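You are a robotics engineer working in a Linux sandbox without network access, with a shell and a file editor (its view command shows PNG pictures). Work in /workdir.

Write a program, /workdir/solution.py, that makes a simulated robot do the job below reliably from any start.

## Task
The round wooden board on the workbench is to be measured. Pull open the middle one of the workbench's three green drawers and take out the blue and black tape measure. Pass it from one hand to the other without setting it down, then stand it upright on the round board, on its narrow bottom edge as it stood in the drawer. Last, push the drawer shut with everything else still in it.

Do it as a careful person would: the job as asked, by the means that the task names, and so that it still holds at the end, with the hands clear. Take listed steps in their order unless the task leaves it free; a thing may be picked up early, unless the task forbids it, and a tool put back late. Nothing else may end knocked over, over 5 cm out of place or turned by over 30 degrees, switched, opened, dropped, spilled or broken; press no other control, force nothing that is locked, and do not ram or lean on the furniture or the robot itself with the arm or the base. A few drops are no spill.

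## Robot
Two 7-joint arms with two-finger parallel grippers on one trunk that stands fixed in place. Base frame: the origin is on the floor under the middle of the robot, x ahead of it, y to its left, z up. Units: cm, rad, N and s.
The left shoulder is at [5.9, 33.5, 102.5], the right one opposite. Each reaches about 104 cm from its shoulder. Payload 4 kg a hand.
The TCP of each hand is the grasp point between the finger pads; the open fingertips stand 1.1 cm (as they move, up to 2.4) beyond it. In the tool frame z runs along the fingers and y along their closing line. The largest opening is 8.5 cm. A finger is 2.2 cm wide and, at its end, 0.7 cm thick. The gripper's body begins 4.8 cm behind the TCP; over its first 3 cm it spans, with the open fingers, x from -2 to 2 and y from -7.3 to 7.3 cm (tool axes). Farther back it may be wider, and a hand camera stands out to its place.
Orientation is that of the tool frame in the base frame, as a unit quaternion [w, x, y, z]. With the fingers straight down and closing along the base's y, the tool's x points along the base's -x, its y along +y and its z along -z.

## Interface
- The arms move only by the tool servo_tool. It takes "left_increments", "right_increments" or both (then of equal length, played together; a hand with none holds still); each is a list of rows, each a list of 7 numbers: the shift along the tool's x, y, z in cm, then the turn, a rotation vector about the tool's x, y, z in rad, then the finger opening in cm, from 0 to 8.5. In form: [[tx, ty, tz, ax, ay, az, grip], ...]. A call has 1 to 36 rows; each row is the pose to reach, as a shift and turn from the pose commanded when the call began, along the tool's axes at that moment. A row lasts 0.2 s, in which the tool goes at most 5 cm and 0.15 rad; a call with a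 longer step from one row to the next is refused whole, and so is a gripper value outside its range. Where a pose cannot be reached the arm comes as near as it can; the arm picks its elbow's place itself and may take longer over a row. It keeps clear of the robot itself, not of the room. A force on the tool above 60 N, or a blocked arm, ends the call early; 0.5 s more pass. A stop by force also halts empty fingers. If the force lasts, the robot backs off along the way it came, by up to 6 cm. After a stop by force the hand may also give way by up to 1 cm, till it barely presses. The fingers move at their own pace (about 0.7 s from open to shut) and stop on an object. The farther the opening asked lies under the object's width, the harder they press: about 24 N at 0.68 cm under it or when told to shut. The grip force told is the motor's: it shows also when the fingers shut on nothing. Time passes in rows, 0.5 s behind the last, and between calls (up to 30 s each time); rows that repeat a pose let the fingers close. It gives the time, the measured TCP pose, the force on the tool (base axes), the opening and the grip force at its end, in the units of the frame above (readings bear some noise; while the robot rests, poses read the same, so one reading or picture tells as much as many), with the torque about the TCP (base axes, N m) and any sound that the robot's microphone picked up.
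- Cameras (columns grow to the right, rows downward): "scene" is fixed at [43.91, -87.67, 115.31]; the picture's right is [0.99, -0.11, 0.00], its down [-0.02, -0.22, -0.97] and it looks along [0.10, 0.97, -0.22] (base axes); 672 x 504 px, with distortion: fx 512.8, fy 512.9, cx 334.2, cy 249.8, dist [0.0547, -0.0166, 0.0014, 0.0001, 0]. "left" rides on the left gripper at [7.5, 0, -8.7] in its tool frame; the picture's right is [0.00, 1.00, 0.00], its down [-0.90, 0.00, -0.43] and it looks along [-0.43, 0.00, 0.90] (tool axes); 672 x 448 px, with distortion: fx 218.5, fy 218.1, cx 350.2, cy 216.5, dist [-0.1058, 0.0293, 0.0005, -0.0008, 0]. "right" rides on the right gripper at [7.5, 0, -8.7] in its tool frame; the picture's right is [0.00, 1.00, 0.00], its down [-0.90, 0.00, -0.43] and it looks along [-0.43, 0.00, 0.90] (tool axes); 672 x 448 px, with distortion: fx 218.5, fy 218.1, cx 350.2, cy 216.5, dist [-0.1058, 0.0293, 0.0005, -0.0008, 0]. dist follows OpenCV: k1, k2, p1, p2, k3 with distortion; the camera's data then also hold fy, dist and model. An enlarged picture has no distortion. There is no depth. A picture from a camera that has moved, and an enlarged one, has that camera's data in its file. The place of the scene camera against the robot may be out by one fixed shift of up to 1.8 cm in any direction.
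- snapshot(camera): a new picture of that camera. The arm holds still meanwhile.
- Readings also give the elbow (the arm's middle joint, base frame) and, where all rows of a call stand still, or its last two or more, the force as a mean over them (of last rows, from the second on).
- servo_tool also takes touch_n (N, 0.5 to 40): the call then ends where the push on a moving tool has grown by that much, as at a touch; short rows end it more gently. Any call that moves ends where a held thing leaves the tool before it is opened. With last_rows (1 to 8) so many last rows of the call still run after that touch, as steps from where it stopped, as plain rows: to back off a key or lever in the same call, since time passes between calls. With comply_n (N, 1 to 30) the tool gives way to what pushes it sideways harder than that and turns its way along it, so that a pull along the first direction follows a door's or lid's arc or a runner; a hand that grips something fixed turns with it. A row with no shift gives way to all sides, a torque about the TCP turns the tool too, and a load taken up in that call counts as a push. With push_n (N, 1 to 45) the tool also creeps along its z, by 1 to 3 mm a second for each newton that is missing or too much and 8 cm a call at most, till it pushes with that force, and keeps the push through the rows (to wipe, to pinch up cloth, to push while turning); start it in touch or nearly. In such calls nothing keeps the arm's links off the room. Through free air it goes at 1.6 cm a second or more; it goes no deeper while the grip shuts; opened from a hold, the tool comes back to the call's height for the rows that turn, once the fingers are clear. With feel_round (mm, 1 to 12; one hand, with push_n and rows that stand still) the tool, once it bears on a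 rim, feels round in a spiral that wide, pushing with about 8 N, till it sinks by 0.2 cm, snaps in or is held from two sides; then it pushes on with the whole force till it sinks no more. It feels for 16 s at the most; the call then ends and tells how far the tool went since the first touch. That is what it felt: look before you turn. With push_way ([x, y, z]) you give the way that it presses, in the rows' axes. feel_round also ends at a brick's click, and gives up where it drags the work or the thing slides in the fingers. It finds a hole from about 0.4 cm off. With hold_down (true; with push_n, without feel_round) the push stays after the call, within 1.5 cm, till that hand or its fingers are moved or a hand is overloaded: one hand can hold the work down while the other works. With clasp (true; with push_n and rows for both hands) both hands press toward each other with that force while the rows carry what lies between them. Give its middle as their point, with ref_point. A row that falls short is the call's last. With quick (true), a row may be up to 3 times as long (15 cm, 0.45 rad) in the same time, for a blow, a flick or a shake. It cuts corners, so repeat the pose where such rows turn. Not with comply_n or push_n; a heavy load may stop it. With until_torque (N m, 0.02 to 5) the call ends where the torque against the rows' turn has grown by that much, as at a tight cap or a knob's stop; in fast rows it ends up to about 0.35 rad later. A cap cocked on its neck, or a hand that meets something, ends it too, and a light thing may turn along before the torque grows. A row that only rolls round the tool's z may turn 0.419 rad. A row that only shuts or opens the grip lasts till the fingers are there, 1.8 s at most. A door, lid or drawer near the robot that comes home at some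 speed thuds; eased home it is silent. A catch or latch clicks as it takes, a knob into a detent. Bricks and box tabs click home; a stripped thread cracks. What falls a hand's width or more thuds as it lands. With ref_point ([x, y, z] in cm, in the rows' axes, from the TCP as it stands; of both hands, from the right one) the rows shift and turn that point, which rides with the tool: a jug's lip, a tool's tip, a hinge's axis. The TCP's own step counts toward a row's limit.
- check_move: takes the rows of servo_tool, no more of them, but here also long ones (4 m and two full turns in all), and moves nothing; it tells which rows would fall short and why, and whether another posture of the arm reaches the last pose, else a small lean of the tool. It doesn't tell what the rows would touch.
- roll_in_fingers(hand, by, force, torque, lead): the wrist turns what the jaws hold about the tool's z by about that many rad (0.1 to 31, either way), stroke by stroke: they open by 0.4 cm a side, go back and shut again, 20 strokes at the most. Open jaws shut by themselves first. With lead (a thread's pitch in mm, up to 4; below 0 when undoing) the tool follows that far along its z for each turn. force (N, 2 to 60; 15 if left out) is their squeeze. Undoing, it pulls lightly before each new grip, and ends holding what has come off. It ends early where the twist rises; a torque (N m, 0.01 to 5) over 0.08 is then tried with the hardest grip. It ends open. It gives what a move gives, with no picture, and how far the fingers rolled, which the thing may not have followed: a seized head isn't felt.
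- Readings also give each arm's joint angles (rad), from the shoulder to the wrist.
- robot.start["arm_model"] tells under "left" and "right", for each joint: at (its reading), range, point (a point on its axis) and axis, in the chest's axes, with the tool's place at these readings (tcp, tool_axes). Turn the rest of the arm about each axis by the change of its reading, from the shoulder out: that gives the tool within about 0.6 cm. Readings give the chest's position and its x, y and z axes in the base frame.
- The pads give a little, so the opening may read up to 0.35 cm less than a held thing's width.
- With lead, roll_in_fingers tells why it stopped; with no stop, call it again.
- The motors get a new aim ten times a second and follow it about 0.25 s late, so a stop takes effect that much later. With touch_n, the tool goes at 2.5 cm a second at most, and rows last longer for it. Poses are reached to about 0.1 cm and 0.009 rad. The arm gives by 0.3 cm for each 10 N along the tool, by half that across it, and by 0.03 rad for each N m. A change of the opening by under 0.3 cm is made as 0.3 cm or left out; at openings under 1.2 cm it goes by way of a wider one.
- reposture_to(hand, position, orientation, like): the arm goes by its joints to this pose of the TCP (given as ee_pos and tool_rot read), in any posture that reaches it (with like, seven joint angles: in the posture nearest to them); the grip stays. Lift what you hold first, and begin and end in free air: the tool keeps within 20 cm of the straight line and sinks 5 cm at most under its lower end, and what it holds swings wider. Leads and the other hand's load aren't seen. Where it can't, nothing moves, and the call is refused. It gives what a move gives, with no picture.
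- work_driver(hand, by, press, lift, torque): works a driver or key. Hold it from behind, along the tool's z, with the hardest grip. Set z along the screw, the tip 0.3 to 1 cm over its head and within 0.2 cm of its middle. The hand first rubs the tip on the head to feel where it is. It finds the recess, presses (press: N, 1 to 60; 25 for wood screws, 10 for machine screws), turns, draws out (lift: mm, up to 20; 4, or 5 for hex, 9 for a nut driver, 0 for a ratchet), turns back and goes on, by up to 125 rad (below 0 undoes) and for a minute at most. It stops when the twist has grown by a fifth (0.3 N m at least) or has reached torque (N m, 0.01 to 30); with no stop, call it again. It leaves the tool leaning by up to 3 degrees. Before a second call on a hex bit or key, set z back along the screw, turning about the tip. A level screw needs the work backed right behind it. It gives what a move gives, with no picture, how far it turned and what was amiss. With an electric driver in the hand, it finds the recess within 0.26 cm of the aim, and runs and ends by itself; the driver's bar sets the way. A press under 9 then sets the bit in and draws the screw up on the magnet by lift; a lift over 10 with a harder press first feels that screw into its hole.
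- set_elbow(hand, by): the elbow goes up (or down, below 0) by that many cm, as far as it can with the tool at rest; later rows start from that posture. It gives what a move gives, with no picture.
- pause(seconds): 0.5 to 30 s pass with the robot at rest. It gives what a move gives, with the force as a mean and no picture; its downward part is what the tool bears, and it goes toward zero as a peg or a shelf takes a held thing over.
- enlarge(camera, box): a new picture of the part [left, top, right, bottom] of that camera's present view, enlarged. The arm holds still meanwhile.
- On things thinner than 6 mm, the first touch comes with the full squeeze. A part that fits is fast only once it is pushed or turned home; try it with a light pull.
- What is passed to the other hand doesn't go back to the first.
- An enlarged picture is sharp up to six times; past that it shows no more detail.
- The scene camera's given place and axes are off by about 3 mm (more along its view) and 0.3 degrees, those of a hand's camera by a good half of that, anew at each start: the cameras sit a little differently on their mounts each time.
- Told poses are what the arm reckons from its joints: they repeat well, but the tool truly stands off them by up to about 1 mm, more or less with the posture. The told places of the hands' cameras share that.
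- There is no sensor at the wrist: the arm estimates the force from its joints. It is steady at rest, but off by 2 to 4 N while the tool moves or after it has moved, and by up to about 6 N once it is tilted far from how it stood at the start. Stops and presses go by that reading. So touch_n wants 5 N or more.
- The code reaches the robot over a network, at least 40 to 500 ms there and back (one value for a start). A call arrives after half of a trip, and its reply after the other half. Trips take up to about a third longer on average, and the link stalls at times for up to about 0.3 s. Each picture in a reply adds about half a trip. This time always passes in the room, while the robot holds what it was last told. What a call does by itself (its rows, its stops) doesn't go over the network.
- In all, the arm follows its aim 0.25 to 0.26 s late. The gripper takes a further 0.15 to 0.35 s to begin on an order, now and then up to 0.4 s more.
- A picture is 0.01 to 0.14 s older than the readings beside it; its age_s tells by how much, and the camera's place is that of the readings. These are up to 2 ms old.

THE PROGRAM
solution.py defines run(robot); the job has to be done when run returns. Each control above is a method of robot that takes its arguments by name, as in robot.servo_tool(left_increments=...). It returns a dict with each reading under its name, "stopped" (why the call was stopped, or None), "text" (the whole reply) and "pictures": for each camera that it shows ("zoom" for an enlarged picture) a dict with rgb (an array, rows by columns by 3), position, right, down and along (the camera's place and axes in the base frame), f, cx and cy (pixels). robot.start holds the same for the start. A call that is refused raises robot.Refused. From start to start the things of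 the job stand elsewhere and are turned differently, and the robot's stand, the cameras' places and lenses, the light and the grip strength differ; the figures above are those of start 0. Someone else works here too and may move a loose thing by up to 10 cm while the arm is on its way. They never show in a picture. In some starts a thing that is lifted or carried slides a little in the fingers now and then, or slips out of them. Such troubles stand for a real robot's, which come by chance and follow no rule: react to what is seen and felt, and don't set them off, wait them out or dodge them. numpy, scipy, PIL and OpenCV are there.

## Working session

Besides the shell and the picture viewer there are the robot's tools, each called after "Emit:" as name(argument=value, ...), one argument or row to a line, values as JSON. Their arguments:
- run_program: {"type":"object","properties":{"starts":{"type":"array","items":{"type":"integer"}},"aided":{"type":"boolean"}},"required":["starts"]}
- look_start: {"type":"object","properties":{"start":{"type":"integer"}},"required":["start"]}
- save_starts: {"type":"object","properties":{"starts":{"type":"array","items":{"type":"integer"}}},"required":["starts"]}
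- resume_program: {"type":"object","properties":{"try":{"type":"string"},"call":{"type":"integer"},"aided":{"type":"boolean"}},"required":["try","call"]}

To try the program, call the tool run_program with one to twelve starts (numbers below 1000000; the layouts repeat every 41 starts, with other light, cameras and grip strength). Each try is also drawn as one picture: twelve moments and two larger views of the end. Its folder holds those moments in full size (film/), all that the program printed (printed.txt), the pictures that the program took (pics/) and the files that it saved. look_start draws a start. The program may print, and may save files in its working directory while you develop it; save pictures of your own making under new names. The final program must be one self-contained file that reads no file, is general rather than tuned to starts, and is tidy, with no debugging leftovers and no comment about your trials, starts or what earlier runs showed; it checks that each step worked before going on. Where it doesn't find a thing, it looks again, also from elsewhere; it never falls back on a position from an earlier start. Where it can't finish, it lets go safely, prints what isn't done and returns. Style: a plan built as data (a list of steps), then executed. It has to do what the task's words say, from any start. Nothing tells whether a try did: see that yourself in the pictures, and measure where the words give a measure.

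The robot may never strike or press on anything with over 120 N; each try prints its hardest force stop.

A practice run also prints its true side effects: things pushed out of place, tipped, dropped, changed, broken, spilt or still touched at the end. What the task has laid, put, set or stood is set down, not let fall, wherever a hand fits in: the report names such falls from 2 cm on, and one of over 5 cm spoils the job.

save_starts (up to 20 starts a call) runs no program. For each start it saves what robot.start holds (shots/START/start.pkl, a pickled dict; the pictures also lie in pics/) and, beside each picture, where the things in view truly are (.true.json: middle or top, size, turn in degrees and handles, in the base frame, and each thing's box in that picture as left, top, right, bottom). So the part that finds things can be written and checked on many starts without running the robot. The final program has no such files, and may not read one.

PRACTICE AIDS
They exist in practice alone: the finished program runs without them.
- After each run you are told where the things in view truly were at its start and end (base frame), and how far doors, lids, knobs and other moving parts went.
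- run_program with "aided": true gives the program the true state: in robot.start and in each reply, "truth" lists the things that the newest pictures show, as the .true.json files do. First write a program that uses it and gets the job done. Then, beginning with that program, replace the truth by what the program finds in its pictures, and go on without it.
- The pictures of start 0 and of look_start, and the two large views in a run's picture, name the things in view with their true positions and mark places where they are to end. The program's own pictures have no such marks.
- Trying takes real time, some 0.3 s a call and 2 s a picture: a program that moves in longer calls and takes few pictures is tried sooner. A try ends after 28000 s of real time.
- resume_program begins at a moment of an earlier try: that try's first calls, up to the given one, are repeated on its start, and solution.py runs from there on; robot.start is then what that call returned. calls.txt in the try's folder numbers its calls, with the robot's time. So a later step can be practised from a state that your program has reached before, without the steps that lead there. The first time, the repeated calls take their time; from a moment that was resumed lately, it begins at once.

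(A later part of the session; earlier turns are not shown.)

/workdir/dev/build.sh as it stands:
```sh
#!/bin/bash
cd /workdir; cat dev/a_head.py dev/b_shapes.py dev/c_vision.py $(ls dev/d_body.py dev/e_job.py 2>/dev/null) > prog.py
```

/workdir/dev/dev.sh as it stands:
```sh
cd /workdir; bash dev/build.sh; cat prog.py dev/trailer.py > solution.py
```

```bash
cd /workdir && grep -v "^    " runs/028_start15/log.txt | cut -c1-200; sed -n 20,200p runs/028_start15/log.txt | grep "^    " | cut -c1-110 | sed -n 1,90p
```

```text
[0 0s] == find the workbench
[0 0s] == find the round board
[2 4s] see_board True 0.5 [ 70.81 -19.21  87.  ] err [ 0.29 -0.09]
[2 4s] == pull the middle drawer open
[15 38s] see_drawer True s=22.14 err [-0.08 -0.01]
[15 38s] see_tape [11.49 11.17 72.  ] 121 up=1 err [ 0.05 -0.02 -0.1 ] yaw 2 tilt 0/1
[15 38s] == open it as far as is needed
[15 38s] == take the tape measure out
[18 50s] see_tape [11.5  11.41 72.  ] 119 up=1 
[24 64s] INJECT [('take', 2, 45)] at [-10.63  11.12  93.  ]
[26 68s] serv left heard: thud
[30 74s] == take the tape measure out
[36 85s] see_board False 0.4 [ 70.81 -19.21  87.  ] err [ 0.29 -0.09]
[36 85s] see_tape [19.81 13.22 72.  ] 40 up=1 err [-1.34 -0.15 -0.1 ] yaw -161 tilt 0/155
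[48 112s] see_drawer True s=29.25 err [-0.07  0.01]
[48 112s] see_tape [19.59 12.17 72.  ] 17 up=1 err [-0.63  0.25 -0.1 ] yaw 176 tilt 0/155
[53 130s] see_tape NONE
[57 138s] see_board False 0.4 [ 70.81 -19.21  87.  ] err [ 0.29 -0.09]
[57 138s] see_tape [19.39 12.28 72.  ] 22 up=1 err [-0.45  0.13 -0.1 ] yaw -179 tilt 0/155
[60 146s] see_tape NONE
[64 154s] see_board False 0.4 [ 70.81 -19.21  87.  ] err [ 0.29 -0.09]
[64 154s] see_tape [19.49 12.5  72.  ] 26 up=1 err [-0.63  0.01 -0.1 ] yaw -175 tilt 0/155
[67 162s] see_tape NONE
[71 171s] see_board False 0.4 [ 70.81 -19.21  87.  ] err [ 0.29 -0.09]
[71 171s] see_tape [19.4  12.34 72.  ] 23 up=1 err [-0.48  0.09 -0.1 ] yaw -178 tilt 0/155
[71 171s] == take the tape measure out
[74 180s] see_tape NONE
[78 189s] see_board False 0.4 [ 70.81 -19.21  87.  ] err [ 0.29 -0.09]
[78 189s] see_tape [19.44 12.47 72.  ] 26 up=1 err [-0.58  0.02 -0.1 ] yaw -175 tilt 0/155
[81 198s] see_tape NONE
[85 206s] see_board False 0.4 [ 70.81 -19.21  87.  ] err [ 0.29 -0.09]
[85 206s] see_tape [19.38 12.28 72.  ] 22 up=1 err [-0.45  0.13 -0.1 ] yaw -179 tilt 0/155
[88 215s] see_tape NONE
[92 222s] see_board False 0.4 [ 70.81 -19.21  87.  ] err [ 0.29 -0.09]
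[92 222s] see_tape [19.53 12.51 72.  ] 26 up=1 err [-0.67  0.03 -0.1 ] yaw -175 tilt 0/155
[95 231s] see_tape NONE
[96 239s] == take the tape measure out
[99 241s] see_board False 0.4 [ 70.81 -19.21  87.  ] err [ 0.29 -0.09]
[99 241s] see_tape [19.48 12.36 72.  ] 23 up=1 err [-0.57  0.11 -0.1 ] yaw -178 tilt 0/155
[102 250s] see_tape NONE
[106 260s] see_board False 0.4 [ 70.81 -19.21  87.  ] err [ 0.29 -0.09]
[106 260s] see_tape [19.49 12.37 72.  ] 23 up=1 err [-0.58  0.1  -0.1 ] yaw -178 tilt 0/155
[109 270s] see_tape NONE
[113 277s] see_board False 0.4 [ 70.81 -19.21  87.  ] err [ 0.29 -0.09]
[113 277s] see_tape [19.49 12.38 72.  ] 24 up=1 err [-0.58  0.1  -0.1 ] yaw -177 tilt 0/155
[116 286s] see_tape NONE
[120 293s] see_board False 0.4 [ 70.81 -19.21  87.  ] err [ 0.29 -0.09]
[120 293s] see_tape [19.5  12.31 72.  ] 22 up=1 err [-0.57  0.15 -0.1 ] yaw -179 tilt 0/155
[120 293s] == take the tape measure out
[123 302s] see_tape NONE
[127 310s] see_board False 0.4 [ 70.81 -19.21  87.  ] err [ 0.29 -0.09]
[127 310s] see_tape [19.46 12.4  72.  ] 24 up=1 err [-0.57  0.07 -0.1 ] yaw -177 tilt 0/155
[130 318s] see_tape NONE
[134 327s] see_board False 0.4 [ 70.81 -19.21  87.  ] err [ 0.29 -0.09]
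[134 327s] see_tape [19.54 12.5  72.  ] 25 up=1 err [-0.68  0.03 -0.1 ] yaw -176 tilt 0/155
[137 335s] see_tape NONE
[141 343s] see_board False 0.4 [ 70.81 -19.21  87.  ] err [ 0.29 -0.09]
[141 343s] see_tape [19.54 12.42 72.  ] 24 up=1 err [-0.65  0.08 -0.1 ] yaw -177 tilt 0/155
[144 352s] see_tape NONE
[145 358s] == take the tape measure out
[148 360s] see_board False 0.4 [ 70.81 -19.21  87.  ] err [ 0.29 -0.09]
[148 360s] see_tape [19.51 12.4  72.  ] 26 up=1 err [-0.61  0.11 -0.1 ] yaw -175 tilt 0/155
[151 368s] see_tape NONE
[155 377s] see_board False 0.4 [ 70.81 -19.21  87.  ] err [ 0.29 -0.09]
[155 377s] see_tape [19.38 12.31 72.  ] 23 up=1 err [-0.46  0.11 -0.1 ] yaw -178 tilt 0/155
[158 386s] see_tape NONE
[162 394s] see_board False 0.4 [ 70.81 -19.21  87.  ] err [ 0.29 -0.09]
[162 394s] see_tape [19.48 12.42 72.  ] 24 up=1 err [-0.59  0.05 -0.1 ] yaw -177 tilt 0/155
[165 403s] see_tape NONE
[169 411s] see_board False 0.4 [ 70.81 -19.21  87.  ] err [ 0.29 -0.09]
[169 411s] see_tape [19.45 12.35 72.  ] 24 up=1 err [-0.54  0.11 -0.1 ] yaw -177 tilt 0/155
    16 serv l p=[41.06  3.24 95.72] w=8.52,8.52 G=0.1 F=[ 0.4 -1.4 -0.2] q=[ 0.99  0.63  0.42  1.33 -0.14  1.4
    17 serv l p=[41.29  3.19 82.81] w=8.52,8.52 G=0.0 F=[-0.5  0.   0.9] q=[ 0.97  0.8   0.39  1.49 -0.19  1.1
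    19 serv l p=[41.12  3.37 82.81] w=5.04,8.52 G=0.0 F=[ 0.4 -0.7  1. ] q=[ 0.97  0.79  0.38  1.51 -0.19  1.1
    20 serv l p=[41.12  3.52 78.77] w=5.04,8.52 G=0.1 F=[-1.2 -1.8  2.6] q=[ 0.96  0.85  0.36  1.53 -0.2   1.0
    21 serv l p=[41.18  3.34 74.8 ] w=5.04,8.52 G=0.1 F=[ 0.1 -0.6  2.9] q=[ 0.95  0.92  0.34  1.54 -0.21  0.9
    22 serv l p=[41.17  3.32 74.82] w=3.21,8.52 G=21.0 F=[-0.5 -0.9  2.7] q=[ 0.95  0.92  0.34  1.54 -0.21  0.
    23 serv l p=[41.14  3.4  82.83] w=3.21,8.52 G=20.8 F=[-0.3  2.1 -2.3] q=[ 0.97  0.79  0.38  1.5  -0.18  1.
    24 serv l p=[41.19  3.21 95.79] w=3.21,8.52 G=21.0 F=[-1.   0.1 -3.8] q=[ 0.98  0.63  0.41  1.33 -0.13  1.
    25 serv l p=[39.51  2.27 95.01] w=3.21,8.52 G=20.7 F=[ 0.   1.5 -1.7] q=[ 1.58  0.76  0.67  1.53  0.34  1.
    26 serv l p=[39.47  2.19 94.97] w=7.08,8.52 G=0.2 F=[0.3 1.4 0.5] q=[ 1.58  0.77  0.67  1.53  0.34  1.27 -
    27 serv l p=[ 36.64  -1.26 101.05] w=7.08,8.52 G=0.0 F=[-0.6  0.  -0.4] q=[ 1.62  0.73  0.66  1.36  0.34  
    28 serv l p=[ 36.67  -1.25 101.03] w=0.0,8.52 G=17.1 F=[-0.7  0.2 -0.2] q=[ 1.62  0.73  0.66  1.36  0.34  
    29 serv l p=[ 36.75  -1.29 100.96] w=0.0,8.52 G=16.5 F=[-1.3  0.5  0.8] q=[ 1.62  0.73  0.67  1.35  0.34  
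    30 serv l p=[ 36.71  -1.33 100.96] w=0.0,8.52 G=16.9 F=[-1.7  0.4  1.4] q=[ 1.62  0.73  0.67  1.35  0.34  
    31 serv l p=[ 36.71  -1.33 100.96] w=0.0,8.52 G=16.8 F=[-1.8  0.4  1.5] q=[ 1.62  0.73  0.67  1.35  0.34  
    32 repo l p=[35.15  1.54 89.4 ] w=0.0,8.52 G=16.8 F=[ 1.1 -1.5  2.1] q=[ 0.96  0.66 -0.16  1.56  0.44  1.2
    33 repo l p=[29.93 -1.32 92.7 ] w=0.0,8.52 G=16.9 F=[-0.7  0.3  0.1] q=[ 0.32  0.58 -0.97  1.76  0.54  1.0
    34 serv l p=[29.93 -1.32 92.7 ] w=8.52,8.52 G=0.1 F=[-0.7  0.4  0. ] q=[ 0.32  0.58 -0.97  1.76  0.54  1.0
    37 serv l p=[32.67 -6.98 93.83] w=8.52,8.52 G=0.1 F=[-1.2  1.4 -1.4] q=[ 0.65  0.56 -0.52  1.53  0.29  1.1
    38 serv l p=[33.42 -6.98 84.88] w=3.39,8.52 G=0.1 F=[-1.6  0.5  1.8] q=[ 0.68  0.68 -0.46  1.65  0.36  0.9
    39 serv l p=[33.35 -6.97 80.41] w=3.39,8.52 G=0.0 F=[-0.2 -0.1  0.7] q=[ 0.7   0.75 -0.42  1.69  0.41  0.7
    40 serv l p=[33.23 -6.93 80.43] w=1.8,8.52 G=20.1 F=[-1.1 -0.1  0.9] q=[ 0.7   0.75 -0.42  1.69  0.41  0.7
    41 serv l p=[30.04 -6.94 80.43] w=1.8,8.52 G=20.6 F=[8.8 1.5 1.4] q=[ 0.77  0.72 -0.41  1.76  0.41  0.74  
    42 serv l p=[26.11 -6.94 80.43] w=1.8,8.52 G=20.7 F=[ 9.  -1.6  0.9] q=[ 0.84  0.69 -0.4   1.83  0.41  0.7
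    43 serv l p=[26.12 -6.94 80.43] w=3.21,8.52 G=0.0 F=[ 1.9 -0.8  0.8] q=[ 0.84  0.69 -0.4   1.83  0.41  0.7
    44 serv l p=[26.08 -6.99 85.02] w=3.21,8.52 G=0.1 F=[-1.   0.8 -0.2] q=[ 0.81  0.61 -0.45  1.79  0.36  0.8
    45 serv l p=[26.09 -6.99 93.88] w=3.21,8.52 G=0.2 F=[-0.3  0.4  0.9] q=[ 0.76  0.48 -0.51  1.66  0.27  1.0
    46 serv l p=[35.06 -6.97 92.68] w=3.21,8.52 G=0.1 F=[-3.1  0.4  2.1] q=[ 0.44  0.71 -0.87  1.5   0.56  1.2
    47 serv l p=[35.1  -6.97 92.68] w=8.52,8.52 G=0.0 F=[-1.8 -0.3  1.2] q=[ 0.44  0.71 -0.87  1.5   0.56  1.2
    49 repo l p=[ 29.14 -28.17 105.81] w=8.52,8.52 G=0.1 F=[-0.7  1.2 -0.5] q=[ 0.42  0.61 -0.81  1.59 -0.47  
    50 repo l p=[ 50.13 -21.62 109.48] w=8.52,8.52 G=0.0 F=[2.6 1.2 2.5] q=[ 0.42  0.5  -0.68  1.68 -1.51 -0.2
    51 repo l p=[40.53  4.82 96.35] w=8.52,8.52 G=0.0 F=[ 1.  -0.5  1.5] q=[ 0.41  0.39 -0.59  1.76 -2.59 -1.0
    52 serv l p=[40.5   4.78 83.31] w=8.52,8.52 G=0.1 F=[0.5 0.9 1.6] q=[ 0.53  0.6  -0.46  1.94 -2.33 -0.72 -
    54 serv l p=[40.52  4.87 96.43] w=8.52,8.52 G=0.1 F=[ 0.   0.5 -0.5] q=[ 0.4   0.39 -0.61  1.76 -2.58 -1.0
    55 serv l p=[33.76  4.95 92.63] w=8.52,8.52 G=0.0 F=[1.5 0.4 2. ] q=[ 0.23  0.46 -0.78  1.84 -2.77 -0.99 -
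    58 serv l p=[40.42  4.8  96.13] w=8.52,8.52 G=0.0 F=[-3.1 -3.5  0.7] q=[ 0.44  0.41 -0.57  1.74 -2.59 -1.0
    59 serv l p=[40.33  4.74 83.16] w=8.52,8.52 G=0.0 F=[-0.3  0.   1.4] q=[ 0.56  0.61 -0.43  1.93 -2.36 -0.7
    61 serv l p=[40.33  4.84 96.2 ] w=8.52,8.52 G=0.1 F=[-1.4  0.3 -0.5] q=[ 0.45  0.4  -0.57  1.75 -2.6  -1.0
    62 serv l p=[33.7   4.89 92.67] w=8.52,8.52 G=0.1 F=[ 1.2 -1.1  2.9] q=[ 0.24  0.45 -0.76  1.84 -2.78 -1. 
    65 serv l p=[40.51  4.91 96.31] w=8.52,8.52 G=0.0 F=[-1.9  0.7  1.5] q=[ 0.47  0.41 -0.54  1.73 -2.61 -1.0
    66 serv l p=[40.47  4.99 83.26] w=8.52,8.52 G=0.1 F=[-0.3 -0.8  2.1] q=[ 0.57  0.61 -0.41  1.9  -2.4  -0.7
    68 serv l p=[40.54  4.86 96.32] w=8.52,8.52 G=0.1 F=[-2.1 -2.2  0.2] q=[ 0.47  0.41 -0.54  1.72 -2.61 -1.0
    69 serv l p=[33.76  4.85 92.67] w=8.52,8.52 G=0.0 F=[2.6 0.2 1.7] q=[ 0.23  0.45 -0.78  1.84 -2.76 -0.99 -
    72 serv l p=[40.44  4.86 96.14] w=8.52,8.52 G=0.1 F=[-2.2 -0.7 -0.2] q=[ 0.45  0.41 -0.57  1.74 -2.59 -1.0
    73 serv l p=[40.36  4.85 83.13] w=8.52,8.52 G=0.2 F=[-0.9 -2.   2. ] q=[ 0.56  0.61 -0.43  1.92 -2.37 -0.7
    75 serv l p=[40.34  4.95 96.2 ] w=8.52,8.52 G=0.0 F=[-0.2 -0.7  0.6] q=[ 0.44  0.4  -0.57  1.75 -2.6  -1.0
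    76 serv l p=[33.59  4.98 92.67] w=8.52,8.52 G=0.1 F=[-0.5 -0.8  1.2] q=[ 0.24  0.45 -0.77  1.85 -2.78 -0.9
    79 serv l p=[40.52  4.82 96.25] w=8.52,8.52 G=0.1 F=[-1.2  0.3 -0.5] q=[ 0.47  0.42 -0.54  1.72 -2.61 -1.0
    80 serv l p=[40.56  4.91 83.29] w=8.52,8.52 G=0.1 F=[ 0.1 -1.1  1.8] q=[ 0.58  0.61 -0.41  1.91 -2.39 -0.7
    82 serv l p=[40.46  4.91 96.3 ] w=8.52,8.52 G=0.0 F=[-0.1  0.5  1. ] q=[ 0.47  0.41 -0.53  1.73 -2.61 -1.0
    83 serv l p=[33.73  4.89 92.63] w=8.52,8.52 G=0.1 F=[1.3 0.  2.1] q=[ 0.25  0.45 -0.75  1.84 -2.78 -0.99 -
    86 serv l p=[40.39  4.82 96.17] w=8.52,8.52 G=0.0 F=[ 0.4 -1.2  0.9] q=[ 0.46  0.4  -0.55  1.75 -2.61 -1.0
    87 serv l p=[40.26  4.86 83.07] w=8.52,8.52 G=0.0 F=[ 0.4 -0.2  2.2] q=[ 0.57  0.6  -0.41  1.93 -2.38 -0.7
    89 serv l p=[40.32  4.91 96.22] w=8.52,8.52 G=0.1 F=[1.2 0.  0.4] q=[ 0.46  0.39 -0.55  1.75 -2.61 -1.05 -
    90 serv l p=[33.57  4.88 92.72] w=8.52,8.52 G=0.1 F=[ 1.9 -0.5  1.4] q=[ 0.23  0.45 -0.77  1.84 -2.78 -0.9
    93 serv l p=[40.66  5.03 96.27] w=8.52,8.52 G=0.1 F=[-0.5 -0.6  0.9] q=[ 0.46  0.41 -0.55  1.72 -2.61 -1.0
    94 serv l p=[40.65  4.89 83.28] w=8.52,8.52 G=0.1 F=[ 0.2 -0.8  1.1] q=[ 0.57  0.61 -0.41  1.9  -2.39 -0.7
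    96 serv l p=[40.51  4.87 96.34] w=8.52,8.52 G=0.1 F=[ 0.4  0.6 -0.6] q=[ 0.47  0.41 -0.54  1.73 -2.61 -1.0
    97 serv l p=[33.84  4.92 92.65] w=8.52,8.52 G=0.0 F=[ 0.6 -0.3  0.8] q=[ 0.25  0.45 -0.75  1.84 -2.78 -1. 
    100 serv l p=[40.41  4.84 96.17] w=8.52,8.52 G=0.0 F=[ 0.7  0.3 -1.2] q=[ 0.45  0.4  -0.55  1.75 -2.61 -1.
    101 serv l p=[40.42  5.02 83.15] w=8.52,8.52 G=0.0 F=[ 1.1 -0.1 -1. ] q=[ 0.57  0.61 -0.41  1.92 -2.38 -0.
    103 serv l p=[40.45  4.89 96.24] w=8.52,8.52 G=0.0 F=[0.3 0.4 0.1] q=[ 0.46  0.4  -0.55  1.75 -2.6  -1.05 
    104 serv l p=[33.72  4.86 92.63] w=8.52,8.52 G=0.1 F=[ 1.1 -0.6  2.4] q=[ 0.26  0.45 -0.74  1.84 -2.79 -0.
    107 serv l p=[40.6   5.01 96.13] w=8.52,8.52 G=0.0 F=[-1.7 -0.4 -1.3] q=[ 0.46  0.41 -0.54  1.74 -2.61 -1.
    108 serv l p=[40.36  4.79 83.13] w=8.52,8.52 G=0.1 F=[ 0.4 -1.1  1.6] q=[ 0.58  0.61 -0.4   1.92 -2.39 -0.
    110 serv l p=[40.42  5.04 96.26] w=8.52,8.52 G=0.0 F=[-1.3  1.   1. ] q=[ 0.46  0.39 -0.54  1.75 -2.61 -1.
    111 serv l p=[33.6   4.99 92.56] w=8.52,8.52 G=0.0 F=[ 1.7 -0.5  0.9] q=[ 0.27  0.44 -0.73  1.85 -2.79 -0.
    114 serv l p=[40.61  4.93 96.21] w=8.52,8.52 G=0.1 F=[-1.5 -1.9 -1.1] q=[ 0.46  0.4  -0.53  1.74 -2.62 -1.
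    115 serv l p=[40.4   4.99 83.11] w=8.52,8.52 G=0.0 F=[ 0.7  2.5 -0.3] q=[ 0.58  0.6  -0.39  1.92 -2.4  -0.
    117 serv l p=[40.52  4.8  96.27] w=8.52,8.52 G=0.1 F=[-2.  -0.5 -1.1] q=[ 0.48  0.4  -0.52  1.74 -2.62 -1.
    118 serv l p=[33.79  4.91 92.62] w=8.52,8.52 G=0.0 F=[ 0.2 -2.1  2.9] q=[ 0.25  0.45 -0.75  1.84 -2.78 -0.
    121 serv l p=[40.46  4.87 96.13] w=8.52,8.52 G=0.1 F=[-2.1 -1.1 -2.3] q=[ 0.45  0.41 -0.55  1.74 -2.61 -1.
    122 serv l p=[40.48  4.82 83.11] w=8.52,8.52 G=0.1 F=[ 0.4 -0.5  2.6] q=[ 0.58  0.61 -0.41  1.92 -2.38 -0.
    124 serv l p=[40.44  4.94 96.24] w=8.52,8.52 G=0.1 F=[ 0.8 -0.5 -1.4] q=[ 0.46  0.4  -0.55  1.75 -2.61 -1.
    125 serv l p=[33.74  4.92 92.6 ] w=8.52,8.52 G=0.0 F=[ 1.5 -0.4  1.3] q=[ 0.26  0.44 -0.74  1.84 -2.79 -0.
    128 serv l p=[40.51  4.93 96.22] w=8.52,8.52 G=0.1 F=[-0.8 -1.4  1.2] q=[ 0.48  0.41 -0.53  1.74 -2.61 -1.
    129 serv l p=[40.37  4.85 83.09] w=8.52,8.52 G=0.0 F=[-0.8  0.7  1.9] q=[ 0.58  0.61 -0.4   1.92 -2.4  -0.
    131 serv l p=[40.35  5.04 96.19] w=8.52,8.52 G=0.0 F=[ 1.4  0.  -1.2] q=[ 0.47  0.4  -0.53  1.75 -2.62 -1.
    132 serv l p=[33.64  5.09 92.69] w=8.52,8.52 G=0.1 F=[ 0.6 -1.   0.3] q=[ 0.26  0.43 -0.73  1.85 -2.8  -0.
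    135 serv l p=[40.7   4.78 96.31] w=8.52,8.52 G=0.1 F=[-0.9  0.8  1.7] q=[ 0.48  0.41 -0.52  1.72 -2.62 -1.
    136 serv l p=[40.59  4.72 83.44] w=8.52,8.52 G=0.1 F=[-0.6 -0.7  2.2] q=[ 0.58  0.6  -0.39  1.91 -2.41 -0.
    138 serv l p=[40.6   4.86 96.52] w=8.52,8.52 G=0.2 F=[ 0.5  0.2 -0.6] q=[ 0.48  0.4  -0.52  1.73 -2.62 -1.
    139 serv l p=[33.89  4.83 92.62] w=8.52,8.52 G=0.0 F=[ 2.9 -0.8  1.6] q=[ 0.27  0.44 -0.72  1.84 -2.8  -0.
    142 serv l p=[40.63  4.77 96.4 ] w=8.52,8.52 G=0.0 F=[-3.1  0.2 -0.5] q=[ 0.48  0.41 -0.52  1.73 -2.62 -1.
    143 serv l p=[40.56  4.83 83.34] w=8.52,8.52 G=0.1 F=[0.9 0.6 3.4] q=[ 0.59  0.6  -0.39  1.91 -2.4  -0.75 
    145 serv l p=[40.5   4.81 96.55] w=8.52,8.52 G=0.1 F=[ 1.9 -0.4 -0.7] q=[ 0.48  0.39 -0.52  1.74 -2.62 -1.
    146 serv l p=[33.78  4.8  92.65] w=8.52,8.52 G=0.0 F=[1.2 0.7 1.8] q=[ 0.28  0.44 -0.71  1.84 -2.8  -0.99 
    149 serv l p=[40.57  4.84 96.35] w=8.52,8.52 G=0.1 F=[-0.6 -0.2 -1.9] q=[ 0.5   0.41 -0.5   1.72 -2.63 -1.
    150 serv l p=[40.45  4.86 83.38] w=8.52,8.52 G=0.1 F=[ 0.2 -1.4  1.1] q=[ 0.6   0.6  -0.37  1.91 -2.42 -0.
    152 serv l p=[40.62  5.04 96.36] w=8.52,8.52 G=0.0 F=[ 0.2 -1.   0.9] q=[ 0.49  0.4  -0.5   1.73 -2.63 -1.
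```

View /workdir/runs/028_start15/film.png

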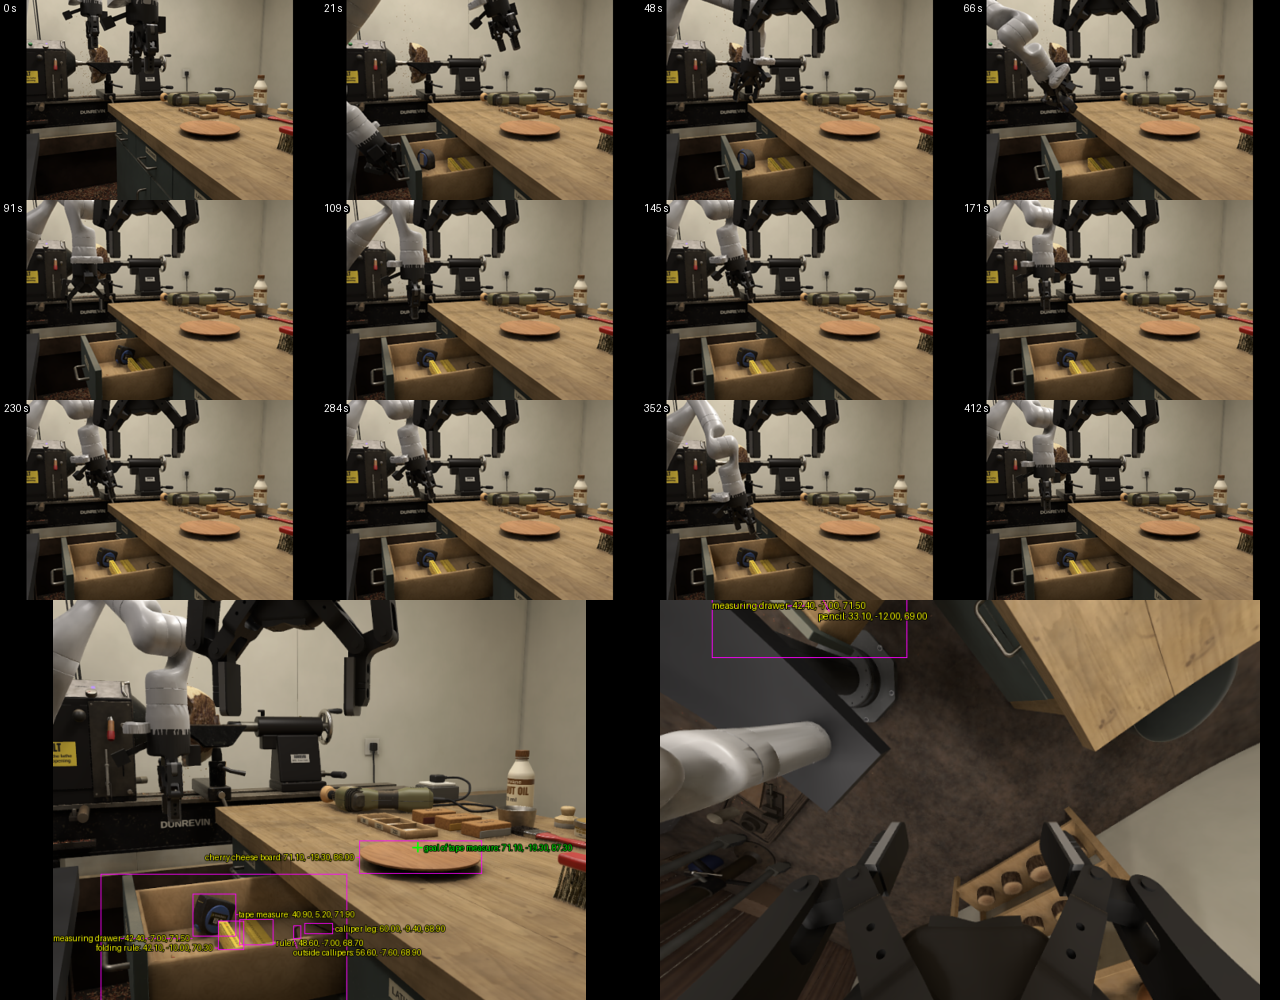

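```bash
cd /workdir && bash dev/dev.sh && tail -3 solution.py
```

```text
    finally:
        open("log.txt", "w").write("\n".join(_LOG) + "\n")
        _pickle.dump(_SHOTS, open("shots.pkl", "wb"))
```

Emit:
run_program(
  starts=[2063,2064,2076,2079,2083,2084,2088,2058,2060,2078,2082,2072],
)

```text
start 2063: the program ran to its end; ended at 182 s after 67 calls; force stops 0; side effects: none; picture: runs/029_start2063/film.png
truly, at the start (base frame, cm): measuring drawer middle [63.6, -52.2, 71.5], slid to 0.0 (shut 0.0, open 32.0); cherry cheese board middle [65.3, -77.6, 86.0], turned -137.0 degrees
truly, at the end (base frame, cm): measuring drawer middle [63.6, -52.2, 71.5], slid to -0.0 (shut 0.0, open 32.0); tape measure middle [65.6, -78.2, 90.3], turned 113.0 degrees; cherry cheese board middle [65.3, -77.6, 86.0], turned -137.0 degrees; hand brush middle [37.1, -92.3, 88.9], turned 47.0 degrees
truly, parts that move: measuring drawer slides from 0 (shut) to 320 (open) mm: 0 at the start, 0 to 275.5 on the way, -0 at the end; abrasives drawer slides from 0 (shut) to 320 (open) mm: 0 at the start, 0 to 0 on the way, 0 at the end; lathe parts drawer slides from 0 (shut) to 320 (open) mm: 0 at the start, 0 to 0 on the way, 0 at the end; calliper leg turns from 0 (shut) to 70 (open) degrees: 0 at the start, 0 to 0 on the way, 0 at the end; finishes cupboard door turns from 0 (shut) to 105 (open) degrees: 0 at the start, 0 to 0 on the way, 0 at the end
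Done.

start 2064: the program ran to its end; ended at 190 s after 66 calls; force stops 0; side effects: none; picture: runs/029_start2064/film.png
truly, at the start (base frame, cm): measuring drawer middle [95.4, 0.8, 71.5], slid to 0.0 (shut 0.0, open 32.0); cherry cheese board middle [92.5, -19.1, 86.0], turned 36.0 degrees
truly, at the end (base frame, cm): measuring drawer middle [95.4, 0.8, 71.5], slid to -0.0 (shut 0.0, open 32.0); tape measure middle [92.5, -19.0, 90.3], turned -21.0 degrees; cherry cheese board middle [92.5, -19.1, 86.0], turned 36.0 degrees
truly, parts that move: measuring drawer slides from 0 (shut) to 320 (open) mm: 0 at the start, 0 to 294.7 on the way, -0 at the end; lathe parts drawer slides from 0 (shut) to 320 (open) mm: 0 at the start, 0 to 0 on the way, 0 at the end; calliper leg turns from 0 (shut) to 70 (open) degrees: 0 at the start, 0 to 0 on the way, 0 at the end
[21 62s] serv left left hand out of reach, approached as far as the arm can: row 3 (row 3: joint 4 at its end (1 is at the shoulder); short by 0.3 cm and 0.035 rad)
[25 72s] serv left left hand out of reach, approached as far as the arm can: row 10 (row 10: joint 4 at its end (1 is at the shoulder); short by 0.8 cm and 0.0 rad)
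[27 75s] serv left left hand out of reach, approached as far as the arm can: row 2 (row 2: joint 4 at its end (1 is at the shoulder); short by 0.8 cm and 0.017 rad)
Done.

start 2076: the program ran to its end; ended at 178 s after 72 calls; force stops 0; side effects: none; picture: runs/029_start2076/film.png
truly, at the start (base frame, cm): 
truly, at the end (base frame, cm): measuring drawer middle [59.3, 49.4, 71.5], slid to -0.0 (shut 0.0, open 32.0); tape measure middle [70.9, 48.1, 90.3], turned 13.0 degrees; cherry cheese board middle [71.1, 48.4, 86.0], turned -51.0 degrees; rest clamp lever middle [-2.8, 92.3, 95.0], turned to 0.0 degrees (shut 0.0, open 70.0); tool rest middle [-9.1, 94.6, 103.6], turned to -0.0 degrees (shut -30.0, open 10.0); sanding pad middle [30.0, 96.1, 88.3], turned to -0.0 degrees (shut 0.0, open 360.0); base clamp lever middle [-1.7, 90.6, 80.6], turned to 0.0 degrees (shut 0.0, open 60.0); hook magnet middle [-30.1, 78.2, 107.7], turned 45.0 degrees; abrasives drawer middle [33.0, 75.7, 71.5], slid to 0.0 (shut 0.0, open 32.0); red-capped centre marker middle [-31.6, 74.8, 107.2], turned 45.0 degrees; angle drill middle [46.9, 94.8, 88.3], turned 143.0 degrees
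truly, parts that move: measuring drawer slides from 0 (shut) to 320 (open) mm: 0 at the start, 0 to 224.5 on the way, -0 at the end; lathe parts drawer slides from 0 (shut) to 320 (open) mm: 0 at the start, 0 to 0 on the way, 0 at the end; rest clamp lever turns from 0 (shut) to 70 (open) degrees: 0 at the start, 0 to 0 on the way, 0 at the end; tool rest turns from -30 (shut) to 10 (open) degrees: -0 at the start, -0 to -0 on the way, -0 at the end; sanding pad turns from 0 (shut) to 360 (open) degrees: -0 at the start, -0 to -0 on the way, -0 at the end; base clamp lever turns from 0 (shut) to 60 (open) degrees: 0 at the start, 0 to 0 on the way, 0 at the end; abrasives drawer slides from 0 (shut) to 320 (open) mm: 0 at the start, 0 to 0 on the way, 0 at the end; calliper leg turns from 0 (shut) to 70 (open) degrees: 0 at the start, 0 to 0 on the way, 0 at the end
Done.

start 2079: the program ran to its end; ended at 221 s after 86 calls; force stops 0; side effects: none; picture: runs/029_start2079/film.png
truly, at the start (base frame, cm): measuring drawer middle [71.9, 13.0, 71.5], slid to -0.0 (shut 0.0, open 32.0); cherry cheese board middle [88.3, -4.9, 86.0], turned 1.0 degrees; hand brush middle [81.5, -34.0, 88.9], turned 92.0 degrees
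truly, at the end (base frame, cm): measuring drawer middle [71.9, 13.0, 71.5], slid to 0.0 (shut 0.0, open 32.0); tape measure middle [89.1, -5.1, 90.3], turned -161.0 degrees; cherry cheese board middle [88.3, -4.9, 86.0], turned 1.0 degrees; tool rest middle [55.4, 93.3, 103.6], turned to -0.0 degrees (shut -30.0, open 10.0); hand brush middle [81.5, -34.0, 88.9], turned 92.0 degrees
truly, parts that move: measuring drawer slides from 0 (shut) to 320 (open) mm: -0 at the start, -0 to 296.9 on the way, 0 at the end; lathe parts drawer slides from 0 (shut) to 320 (open) mm: 0 at the start, 0 to 0 on the way, 0 at the end; calliper leg turns from 0 (shut) to 70 (open) degrees: 0 at the start, 0 to 0 on the way, 0 at the end; abrasives drawer slides from 0 (shut) to 320 (open) mm: 0 at the start, 0 to 0 on the way, 0 at the end; finishes cupboard door turns from 0 (shut) to 105 (open) degrees: 0 at the start, 0 to 0 on the way, 0 at the end; tool rest turns from -30 (shut) to 10 (open) degrees: -0 at the start, -0 to -0 on the way, -0 at the end
Done.

start 2083: the program ran to its end; ended at 183 s after 65 calls; force stops 0; side effects: none; picture: runs/029_start2083/film.png
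truly, at the start (base frame, cm): measuring drawer middle [76.9, 13.0, 71.5], slid to 0.0 (shut 0.0, open 32.0); cherry cheese board middle [93.6, -3.0, 86.0], turned 81.0 degrees
truly, at the end (base frame, cm): measuring drawer middle [76.9, 13.0, 71.5], slid to -0.0 (shut 0.0, open 32.0); tape measure middle [94.1, -2.7, 90.3], turned 20.0 degrees; cherry cheese board middle [93.6, -3.0, 86.0], turned 81.0 degrees
truly, parts that move: measuring drawer slides from 0 (shut) to 320 (open) mm: 0 at the start, 0 to 283.2 on the way, -0 at the end; lathe parts drawer slides from 0 (shut) to 320 (open) mm: 0 at the start, 0 to 0 on the way, 0 at the end; rest clamp lever turns from 0 (shut) to 70 (open) degrees: 0 at the start, 0 to 0 on the way, 0 at the end; calliper leg turns from 0 (shut) to 70 (open) degrees: 0 at the start, 0 to 0 on the way, 0 at the end; finishes cupboard door turns from 0 (shut) to 105 (open) degrees: 0 at the start, 0 to 0 on the way, 0 at the end; abrasives drawer slides from 0 (shut) to 320 (open) mm: 0 at the start, 0 to 0 on the way, 0 at the end
Done.

start 2084: the program ran to its end; ended at 274 s after 120 calls; force stops 0; side effects: none; picture: runs/029_start2084/film.png
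truly, at the start (base frame, cm): 
truly, at the end (base frame, cm): measuring drawer middle [71.9, 3.0, 71.5], slid to 0.0 (shut 0.0, open 32.0); tape measure middle [87.3, -11.3, 90.3], turned -15.0 degrees; cherry cheese board middle [88.0, -11.9, 86.0], turned -89.0 degrees; red-capped centre marker middle [25.5, 85.2, 107.2], turned 0.0 degrees; hook magnet middle [29.0, 86.6, 107.7], turned 0.0 degrees; steel drift pin middle [24.2, 83.4, 93.2], turned 0.0 degrees; belt door middle [11.8, 87.4, 103.0], turned to 0.0 degrees (shut 0.0, open 85.0); start button middle [13.0, 90.1, 118.8], slid to -0.0 (shut 0.0, open 0.4); stop button middle [8.0, 90.1, 118.8], slid to -0.0 (shut 0.0, open 0.4); hand brush middle [81.5, -43.9, 88.9], turned 92.0 degrees
truly, parts that move: measuring drawer slides from 0 (shut) to 320 (open) mm: 223.8 at the start, 0 to 295.6 on the way, 0 at the end; belt door turns from 0 (shut) to 85 (open) degrees: 0 at the start, 0 to 0 on the way, 0 at the end; start button slides from 0 (shut) to 4 (open) mm: -0 at the start, -0 to -0 on the way, -0 at the end; base clamp lever turns from 0 (shut) to 60 (open) degrees: 0 at the start, 0 to 0 on the way, 0 at the end; stop button slides from 0 (shut) to 4 (open) mm: -0 at the start, -0 to -0 on the way, -0 at the end; calliper leg turns from 0 (shut) to 70 (open) degrees: 0 at the start, 0 to 0 on the way, 0 at the end; abrasives drawer slides from 0 (shut) to 320 (open) mm: 0 at the start, 0 to 0 on the way, 0 at the end; finishes cupboard door turns from 0 (shut) to 105 (open) degrees: 0 at the start, 0 to 0 on the way, 0 at the end
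Done.

start 2088: the program ran to its end; ended at 184 s after 63 calls; force stops 0; side effects: none; picture: runs/029_start2088/film.png
truly, at the start (base frame, cm): measuring drawer middle [71.9, 8.0, 71.5], slid to 0.0 (shut 0.0, open 32.0); cherry cheese board middle [72.5, -2.7, 86.0], turned -46.0 degrees
truly, at the end (base frame, cm): measuring drawer middle [71.9, 8.0, 71.5], slid to -0.0 (shut 0.0, open 32.0); tape measure middle [73.1, -2.4, 90.3], turned 41.0 degrees; cherry cheese board middle [72.5, -2.7, 86.0], turned -46.0 degrees; hex key middle [28.5, 90.6, 97.4], turned 0.0 degrees; rest clamp lever middle [58.3, 82.2, 95.0], turned to 0.0 degrees (shut 0.0, open 70.0); tool rest middle [55.4, 88.3, 103.6], turned to -0.0 degrees (shut -30.0, open 10.0); round magnet middle [30.0, 91.8, 88.4], turned 0.0 degrees; base clamp lever middle [57.8, 80.3, 80.6], turned to 0.0 degrees (shut 0.0, open 60.0)
truly, parts that move: measuring drawer slides from 0 (shut) to 320 (open) mm: 0 at the start, 0 to 224 on the way, -0 at the end; rest clamp lever turns from 0 (shut) to 70 (open) degrees: 0 at the start, 0 to 0 on the way, 0 at the end; tool rest turns from -30 (shut) to 10 (open) degrees: -0 at the start, -0 to -0 on the way, -0 at the end; base clamp lever turns from 0 (shut) to 60 (open) degrees: 0 at the start, 0 to 0 on the way, 0 at the end; abrasives drawer slides from 0 (shut) to 320 (open) mm: 0 at the start, 0 to 0 on the way, 0 at the end; finishes cupboard door turns from 0 (shut) to 105 (open) degrees: 0 at the start, 0 to 0 on the way, 0 at the end; lathe parts drawer slides from 0 (shut) to 320 (open) mm: 0 at the start, 0 to 0 on the way, 0 at the end
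Done.

start 2058: the program ran to its end; ended at 239 s after 85 calls; force stops 0; side effects: none; picture: runs/029_start2058/film.png
truly, at the start (base frame, cm): measuring drawer middle [71.9, 3.0, 71.5], slid to 0.0 (shut 0.0, open 32.0); cherry cheese board middle [80.5, -13.5, 86.0], turned 177.0 degrees
truly, at the end (base frame, cm): measuring drawer middle [71.9, 3.0, 71.5], slid to 0.0 (shut 0.0, open 32.0); tape measure middle [80.5, -13.3, 90.3], turned -165.0 degrees; cherry cheese board middle [80.5, -13.5, 86.0], turned 177.0 degrees; tool rest middle [55.4, 83.4, 103.6], turned to -0.0 degrees (shut -30.0, open 10.0); rest clamp lever middle [58.3, 77.2, 95.0], turned to 0.0 degrees (shut 0.0, open 70.0); base clamp lever middle [57.8, 75.3, 80.6], turned to 0.0 degrees (shut 0.0, open 60.0); hand brush middle [81.5, -43.9, 88.9], turned 92.0 degrees
truly, parts that move: measuring drawer slides from 0 (shut) to 320 (open) mm: 0 at the start, 0 to 293.5 on the way, 0 at the end; tool rest turns from -30 (shut) to 10 (open) degrees: -0 at the start, -0 to -0 on the way, -0 at the end; rest clamp lever turns from 0 (shut) to 70 (open) degrees: 0 at the start, 0 to 0 on the way, 0 at the end; base clamp lever turns from 0 (shut) to 60 (open) degrees: 0 at the start, 0 to 0 on the way, 0 at the end; calliper leg turns from 0 (shut) to 70 (open) degrees: 0 at the start, 0 to 0 on the way, 0 at the end; lathe parts drawer slides from 0 (shut) to 320 (open) mm: 0 at the start, 0 to 0 on the way, 0 at the end
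Done.

start 2060: the program ran to its end; ended at 194 s after 65 calls; force stops 0; side effects: none; picture: runs/029_start2060/film.png
truly, at the start (base frame, cm): measuring drawer middle [76.9, 13.0, 71.5], slid to 0.0 (shut 0.0, open 32.0); cherry cheese board middle [92.1, 1.2, 86.0], turned -1.0 degrees
truly, at the end (base frame, cm): measuring drawer middle [76.9, 13.0, 71.5], slid to 0.0 (shut 0.0, open 32.0); tape measure middle [92.1, 1.2, 90.3], turned -5.0 degrees; cherry cheese board middle [92.1, 1.2, 86.0], turned -1.0 degrees
truly, parts that move: measuring drawer slides from 0 (shut) to 320 (open) mm: 0 at the start, 0 to 274.6 on the way, 0 at the end; lathe parts drawer slides from 0 (shut) to 320 (open) mm: 0 at the start, 0 to 0 on the way, 0 at the end; abrasives drawer slides from 0 (shut) to 320 (open) mm: 0 at the start, 0 to 0 on the way, 0 at the end; calliper leg turns from 0 (shut) to 70 (open) degrees: 0 at the start, 0 to 0 on the way, 0 at the end; belt tension lever turns from 0 (shut) to 22 (open) degrees: -0 at the start, -0 to -0 on the way, -0 at the end; lathe spindle turns from 0 (shut) to 360 (open) degrees: -0 at the start, -0 to -0 on the way, -0 at the end; finishes cupboard door turns from 0 (shut) to 105 (open) degrees: 0 at the start, 0 to 0 on the way, 0 at the end; belt door turns from 0 (shut) to 85 (open) degrees: 0 at the start, 0 to 0 on the way, 0 at the end
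Done.

start 2078: the program ran to its end; ended at 231 s after 89 calls; force stops 0; side effects: none; picture: runs/029_start2078/film.png
truly, at the start (base frame, cm): measuring drawer middle [71.9, -2.0, 71.5], slid to 0.0 (shut 0.0, open 32.0); cherry cheese board middle [70.3, -21.4, 86.0], turned 90.0 degrees; sanding disc middle [83.5, 15.0, 85.6], turned -91.0 degrees; disc tray middle [83.5, 15.0, 85.9], turned 90.0 degrees; sanding disc middle [83.5, 7.8, 85.6], turned -82.0 degrees
truly, at the end (base frame, cm): measuring drawer middle [71.9, -2.0, 71.5], slid to 0.0 (shut 0.0, open 32.0); tape measure middle [70.5, -21.2, 90.3], turned 11.0 degrees; cherry cheese board middle [70.3, -21.4, 86.0], turned 90.0 degrees; rest clamp lever middle [58.3, 72.2, 95.0], turned to 0.0 degrees (shut 0.0, open 70.0); tool rest middle [55.4, 78.4, 103.6], turned to -0.0 degrees (shut -30.0, open 10.0); hook magnet middle [29.0, 81.6, 107.7], turned 0.0 degrees; red-capped centre marker middle [25.5, 80.2, 107.2], turned 0.0 degrees; hex key middle [28.5, 80.6, 97.4], turned 0.0 degrees; steel drift pin middle [24.2, 78.4, 93.2], turned 0.0 degrees; round magnet middle [30.0, 81.8, 88.4], turned 0.0 degrees
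truly, parts that move: measuring drawer slides from 0 (shut) to 320 (open) mm: 0 at the start, 0 to 295.3 on the way, 0 at the end; calliper leg turns from 0 (shut) to 70 (open) degrees: 0 at the start, 0 to 0 on the way, 0 at the end; abrasives drawer slides from 0 (shut) to 320 (open) mm: 0 at the start, 0 to 0 on the way, 0 at the end; finishes cupboard door turns from 0 (shut) to 105 (open) degrees: 0 at the start, 0 to 0 on the way, 0 at the end; lathe parts drawer slides from 0 (shut) to 320 (open) mm: 0 at the start, 0 to 0 on the way, 0 at the end; rest clamp lever turns from 0 (shut) to 70 (open) degrees: 0 at the start, 0 to 0 on the way, 0 at the end; tool rest turns from -30 (shut) to 10 (open) degrees: -0 at the start, -0 to -0 on the way, -0 at the end; base clamp lever turns from 0 (shut) to 60 (open) degrees: 0 at the start, 0 to 0 on the way, 0 at the end
Done.

start 2082: the program ran to its end; ended at 239 s after 96 calls; force stops 0; side effects: none; picture: runs/029_start2082/film.png
truly, at the start (base frame, cm): 
truly, at the end (base frame, cm): measuring drawer middle [71.9, 13.0, 71.5], slid to 0.0 (shut 0.0, open 32.0); tape measure middle [82.8, -1.6, 90.3], turned -172.0 degrees; cherry cheese board middle [82.8, -1.9, 86.0], turned 148.0 degrees
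truly, parts that move: measuring drawer slides from 0 (shut) to 320 (open) mm: 225.4 at the start, 0 to 294.8 on the way, 0 at the end; calliper leg turns from 0 (shut) to 70 (open) degrees: 0 at the start, 0 to 0 on the way, 0 at the end; abrasives drawer slides from 0 (shut) to 320 (open) mm: 0 at the start, 0 to 0 on the way, 0 at the end; finishes cupboard door turns from 0 (shut) to 105 (open) degrees: 0 at the start, 0 to 0 on the way, 0 at the end; lathe parts drawer slides from 0 (shut) to 320 (open) mm: 0 at the start, 0 to 0 on the way, 0 at the end
Done.

start 2072: the program ran to its end; ended at 250 s after 91 calls; force stops 0; side effects: none; picture: runs/029_start2072/film.png
truly, at the start (base frame, cm): measuring drawer middle [76.9, 8.0, 71.5], slid to 0.0 (shut 0.0, open 32.0); cherry cheese board middle [86.8, -7.3, 86.0], turned -160.0 degrees
truly, at the end (base frame, cm): measuring drawer middle [76.9, 8.0, 71.5], slid to 0.0 (shut 0.0, open 32.0); tape measure middle [87.8, -7.1, 90.3], turned -162.0 degrees; cherry cheese board middle [86.8, -7.3, 86.0], turned -160.0 degrees; red-capped centre marker middle [30.5, 90.2, 107.2], turned 0.0 degrees; hook magnet middle [34.0, 91.6, 107.7], turned 0.0 degrees; hex key middle [33.5, 90.6, 97.4], turned 0.0 degrees; steel drift pin middle [29.2, 88.4, 93.2], turned 0.0 degrees; speed dial middle [26.0, 93.6, 117.5], turned to 54.0 degrees (shut 0.0, open 270.0); belt door middle [16.8, 92.4, 103.0], turned to 0.0 degrees (shut 0.0, open 85.0); tool rest middle [60.4, 88.3, 103.6], turned to -0.0 degrees (shut -30.0, open 10.0); start button middle [18.0, 95.1, 118.8], slid to -0.0 (shut 0.0, open 0.4); stop button middle [13.0, 95.1, 118.8], slid to -0.0 (shut 0.0, open 0.4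)
truly, parts that move: measuring drawer slides from 0 (shut) to 320 (open) mm: 0 at the start, 0 to 274.5 on the way, 0 at the end; speed dial turns from 0 (shut) to 270 (open) degrees: 54 at the start, 54 to 54 on the way, 54 at the end; belt door turns from 0 (shut) to 85 (open) degrees: 0 at the start, 0 to 0 on the way, 0 at the end; tool rest turns from -30 (shut) to 10 (open) degrees: -0 at the start, -0 to -0 on the way, -0 at the end; rest clamp lever turns from 0 (shut) to 70 (open) degrees: 0 at the start, 0 to 0 on the way, 0 at the end; start button slides from 0 (shut) to 4 (open) mm: -0 at the start, -0 to -0 on the way, -0 at the end; stop button slides from 0 (shut) to 4 (open) mm: -0 at the start, -0 to -0 on the way, -0 at the end; calliper leg turns from 0 (shut) to 70 (open) degrees: 0 at the start, 0 to 0 on the way, 0 at the end
[36 101s] serv left stopped in row 8 (left hand): the held thing left the tool; the commanded pose is now the measured one
take the tape measure out: the tape measure slipped from the left hand
Done.
```

```bash
cd /workdir; for s in 2084 2072 2076; do echo "--- $s"; grep -v "^    " runs/029_start$s/log.txt | cut -c1-150; done
```

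```text
--- 2084
[0 0s] == find the workbench
[0 0s] == find the round board
[2 3s] see_board True 0.5 [ 87.62 -12.18  87.  ] 
[2 3s] == pull the middle drawer open
[15 35s] see_drawer True s=22.18 
[15 35s] see_tape [20.71 13.14 72.  ] 172 up=1 
[15 35s] == open it as far as is needed
[27 59s] see_drawer True s=29.34 
[27 59s] see_tape [20.67 13.22 72.  ] 174 up=1 
[27 59s] == take the tape measure out
[31 73s] see_tape [20.87 13.61 72.  ] 173 up=1 
[39 94s] see_tape [20.87 11.27 72.  ] 173 up=1 
[44 110s] see_tape [20.68 11.27 72.  ] 173 up=1 
[50 125s] == pass it to the other hand
[55 133s] see_hold moved [ 0.01 -1.95 -0.2 ]  prior 
[58 135s] see_hold moved [-0.06  0.04  0.87]  prior 
[64 148s] == stand it on the round board
[70 162s] serv right stopped in row 9 (right hand): the force on the tool changed by as much as was asked; the commanded pose now lies on the row's li
[71 164s] serv right stopped in row 8 (right hand): the force on the tool changed by as much as was asked; the commanded pose now lies on the row's li
[76 170s] see_board True 0.4 [ 88.02 -11.78  87.  ] 
[76 170s] see_tape [56.42 -5.12 88.4 ] -21 up=1 
[79 177s] see_tape [56.46 -5.36 88.4 ] -23 up=1 
[87 192s] see_board True 0.15 [ 87.62 -11.38  87.  ] 
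[89 195s] see_board True 0.04 [ 88.02 -11.78  87.  ] 
[89 195s] see_hold moved [ 0.16 -0.59  1.75]  prior 
[91 202s] serv right stopped in row 26 (right hand): the force on the tool changed by as much as was asked; the commanded pose now lies on the row's l
[96 209s] see_board True 0.4 [ 88.02 -11.78  87.  ] 
[96 209s] see_tape [ 65.28 -14.53  90.4 ] -14 up=1 
[96 209s] == move the hands away
[97 214s] == push the drawer shut
[114 258s] serv right stopped in row 12 (right hand): the force on the tool changed by as much as was asked; the commanded pose now lies on the row's 
[117 263s] == clear the hands
--- 2072
[0 0s] == find the workbench
[0 0s] == find the round board
[2 3s] see_board True 0.5 [86.45 -7.63 87.  ] 
[2 3s] == pull the middle drawer open
[15 40s] see_drawer True s=27.40 
[15 40s] see_tape [13.43 13.93 72.  ] 171 up=1 
[15 40s] == open it as far as is needed
[15 40s] == take the tape measure out
[19 53s] see_tape [13.36 13.95 72.  ] 170 up=1 
[27 75s] see_tape [13.04 11.16 72.  ] 170 up=1 
[31 88s] see_tape [13.03 11.11 72.  ] 169 up=1 
[36 101s] serv left stopped in row 8 (left hand): the held thing left the tool; the commanded pose is now the measured one
[37 102s] == take the tape measure out
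[42 113s] see_board False 0.4 [86.45 -7.63 87.  ] 
[42 113s] see_tape [12.91 11.13 72.  ] 169 up=1 
[45 126s] see_tape [13.11 11.11 72.  ] 169 up=1 
[51 142s] == pass it to the other hand
[57 155s] see_hold moved [-0.27 -0.16 -2.13]  prior 
[63 169s] == stand it on the round board
[67 179s] see_board True 0.15 [87.25 -7.23 87.  ] 
[69 182s] see_board True 0.04 [87.25 -6.83 87.  ] 
[69 182s] see_hold moved [ 0.75  0.98 -2.45]  prior 
[71 190s] serv right stopped in row 29 (right hand): the force on the tool changed by as much as was asked; the commanded pose now lies on the row's l
[76 198s] see_board True 0.4 [86.85 -7.23 87.  ] 
[76 198s] see_tape [ 59.17 -14.63  90.4 ] -161 up=1 
[76 198s] == move the hands away
[77 205s] == push the drawer shut
[85 234s] serv right heard: thud
[86 237s] serv right stopped in row 14 (right hand): the force on the tool changed by as much as was asked; the commanded pose now lies on the row's l
[89 242s] == clear the hands
--- 2076
[0 0s] == find the workbench
[5 2s] == find the round board
[9 15s] see_board True 0.5 [71.03 48.03 87.  ] 
[9 15s] == pull the middle drawer open
[24 56s] see_drawer True s=22.29 
[24 56s] see_tape [15.51 -2.57 72.  ] -93 up=1 
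[24 56s] == open it as far as is needed
[24 56s] == take the tape measure out
[27 66s] see_tape [15.38 -2.67 72.  ] -89 up=1 
[33 81s] == pass it to the other hand
[38 89s] see_hold moved [-0.14 -0.65 -0.41]  prior 
[44 103s] == stand it on the round board
[48 112s] see_board True 0.15 [71.03 48.03 87.  ] 
[50 115s] see_board True 0.04 [71.31 48.31 87.  ] 
[50 115s] see_hold moved [ 0.23 -0.32 -0.46]  prior 
[52 122s] serv left stopped in row 23 (left hand): the force on the tool changed by as much as was asked; the commanded pose now lies on the row's lin
[57 129s] see_board True 0.4 [71.03 48.03 87.  ] 
[57 129s] see_tape [50.08 -9.14 90.4 ] -33 up=1 
[57 129s] == move the hands away
[58 135s] == push the drawer shut
[65 160s] serv right heard: thud
[66 163s] serv right stopped in row 13 (right hand): the force on the tool changed by as much as was asked; the commanded pose now lies on the row's l
[69 168s] == clear the hands
```

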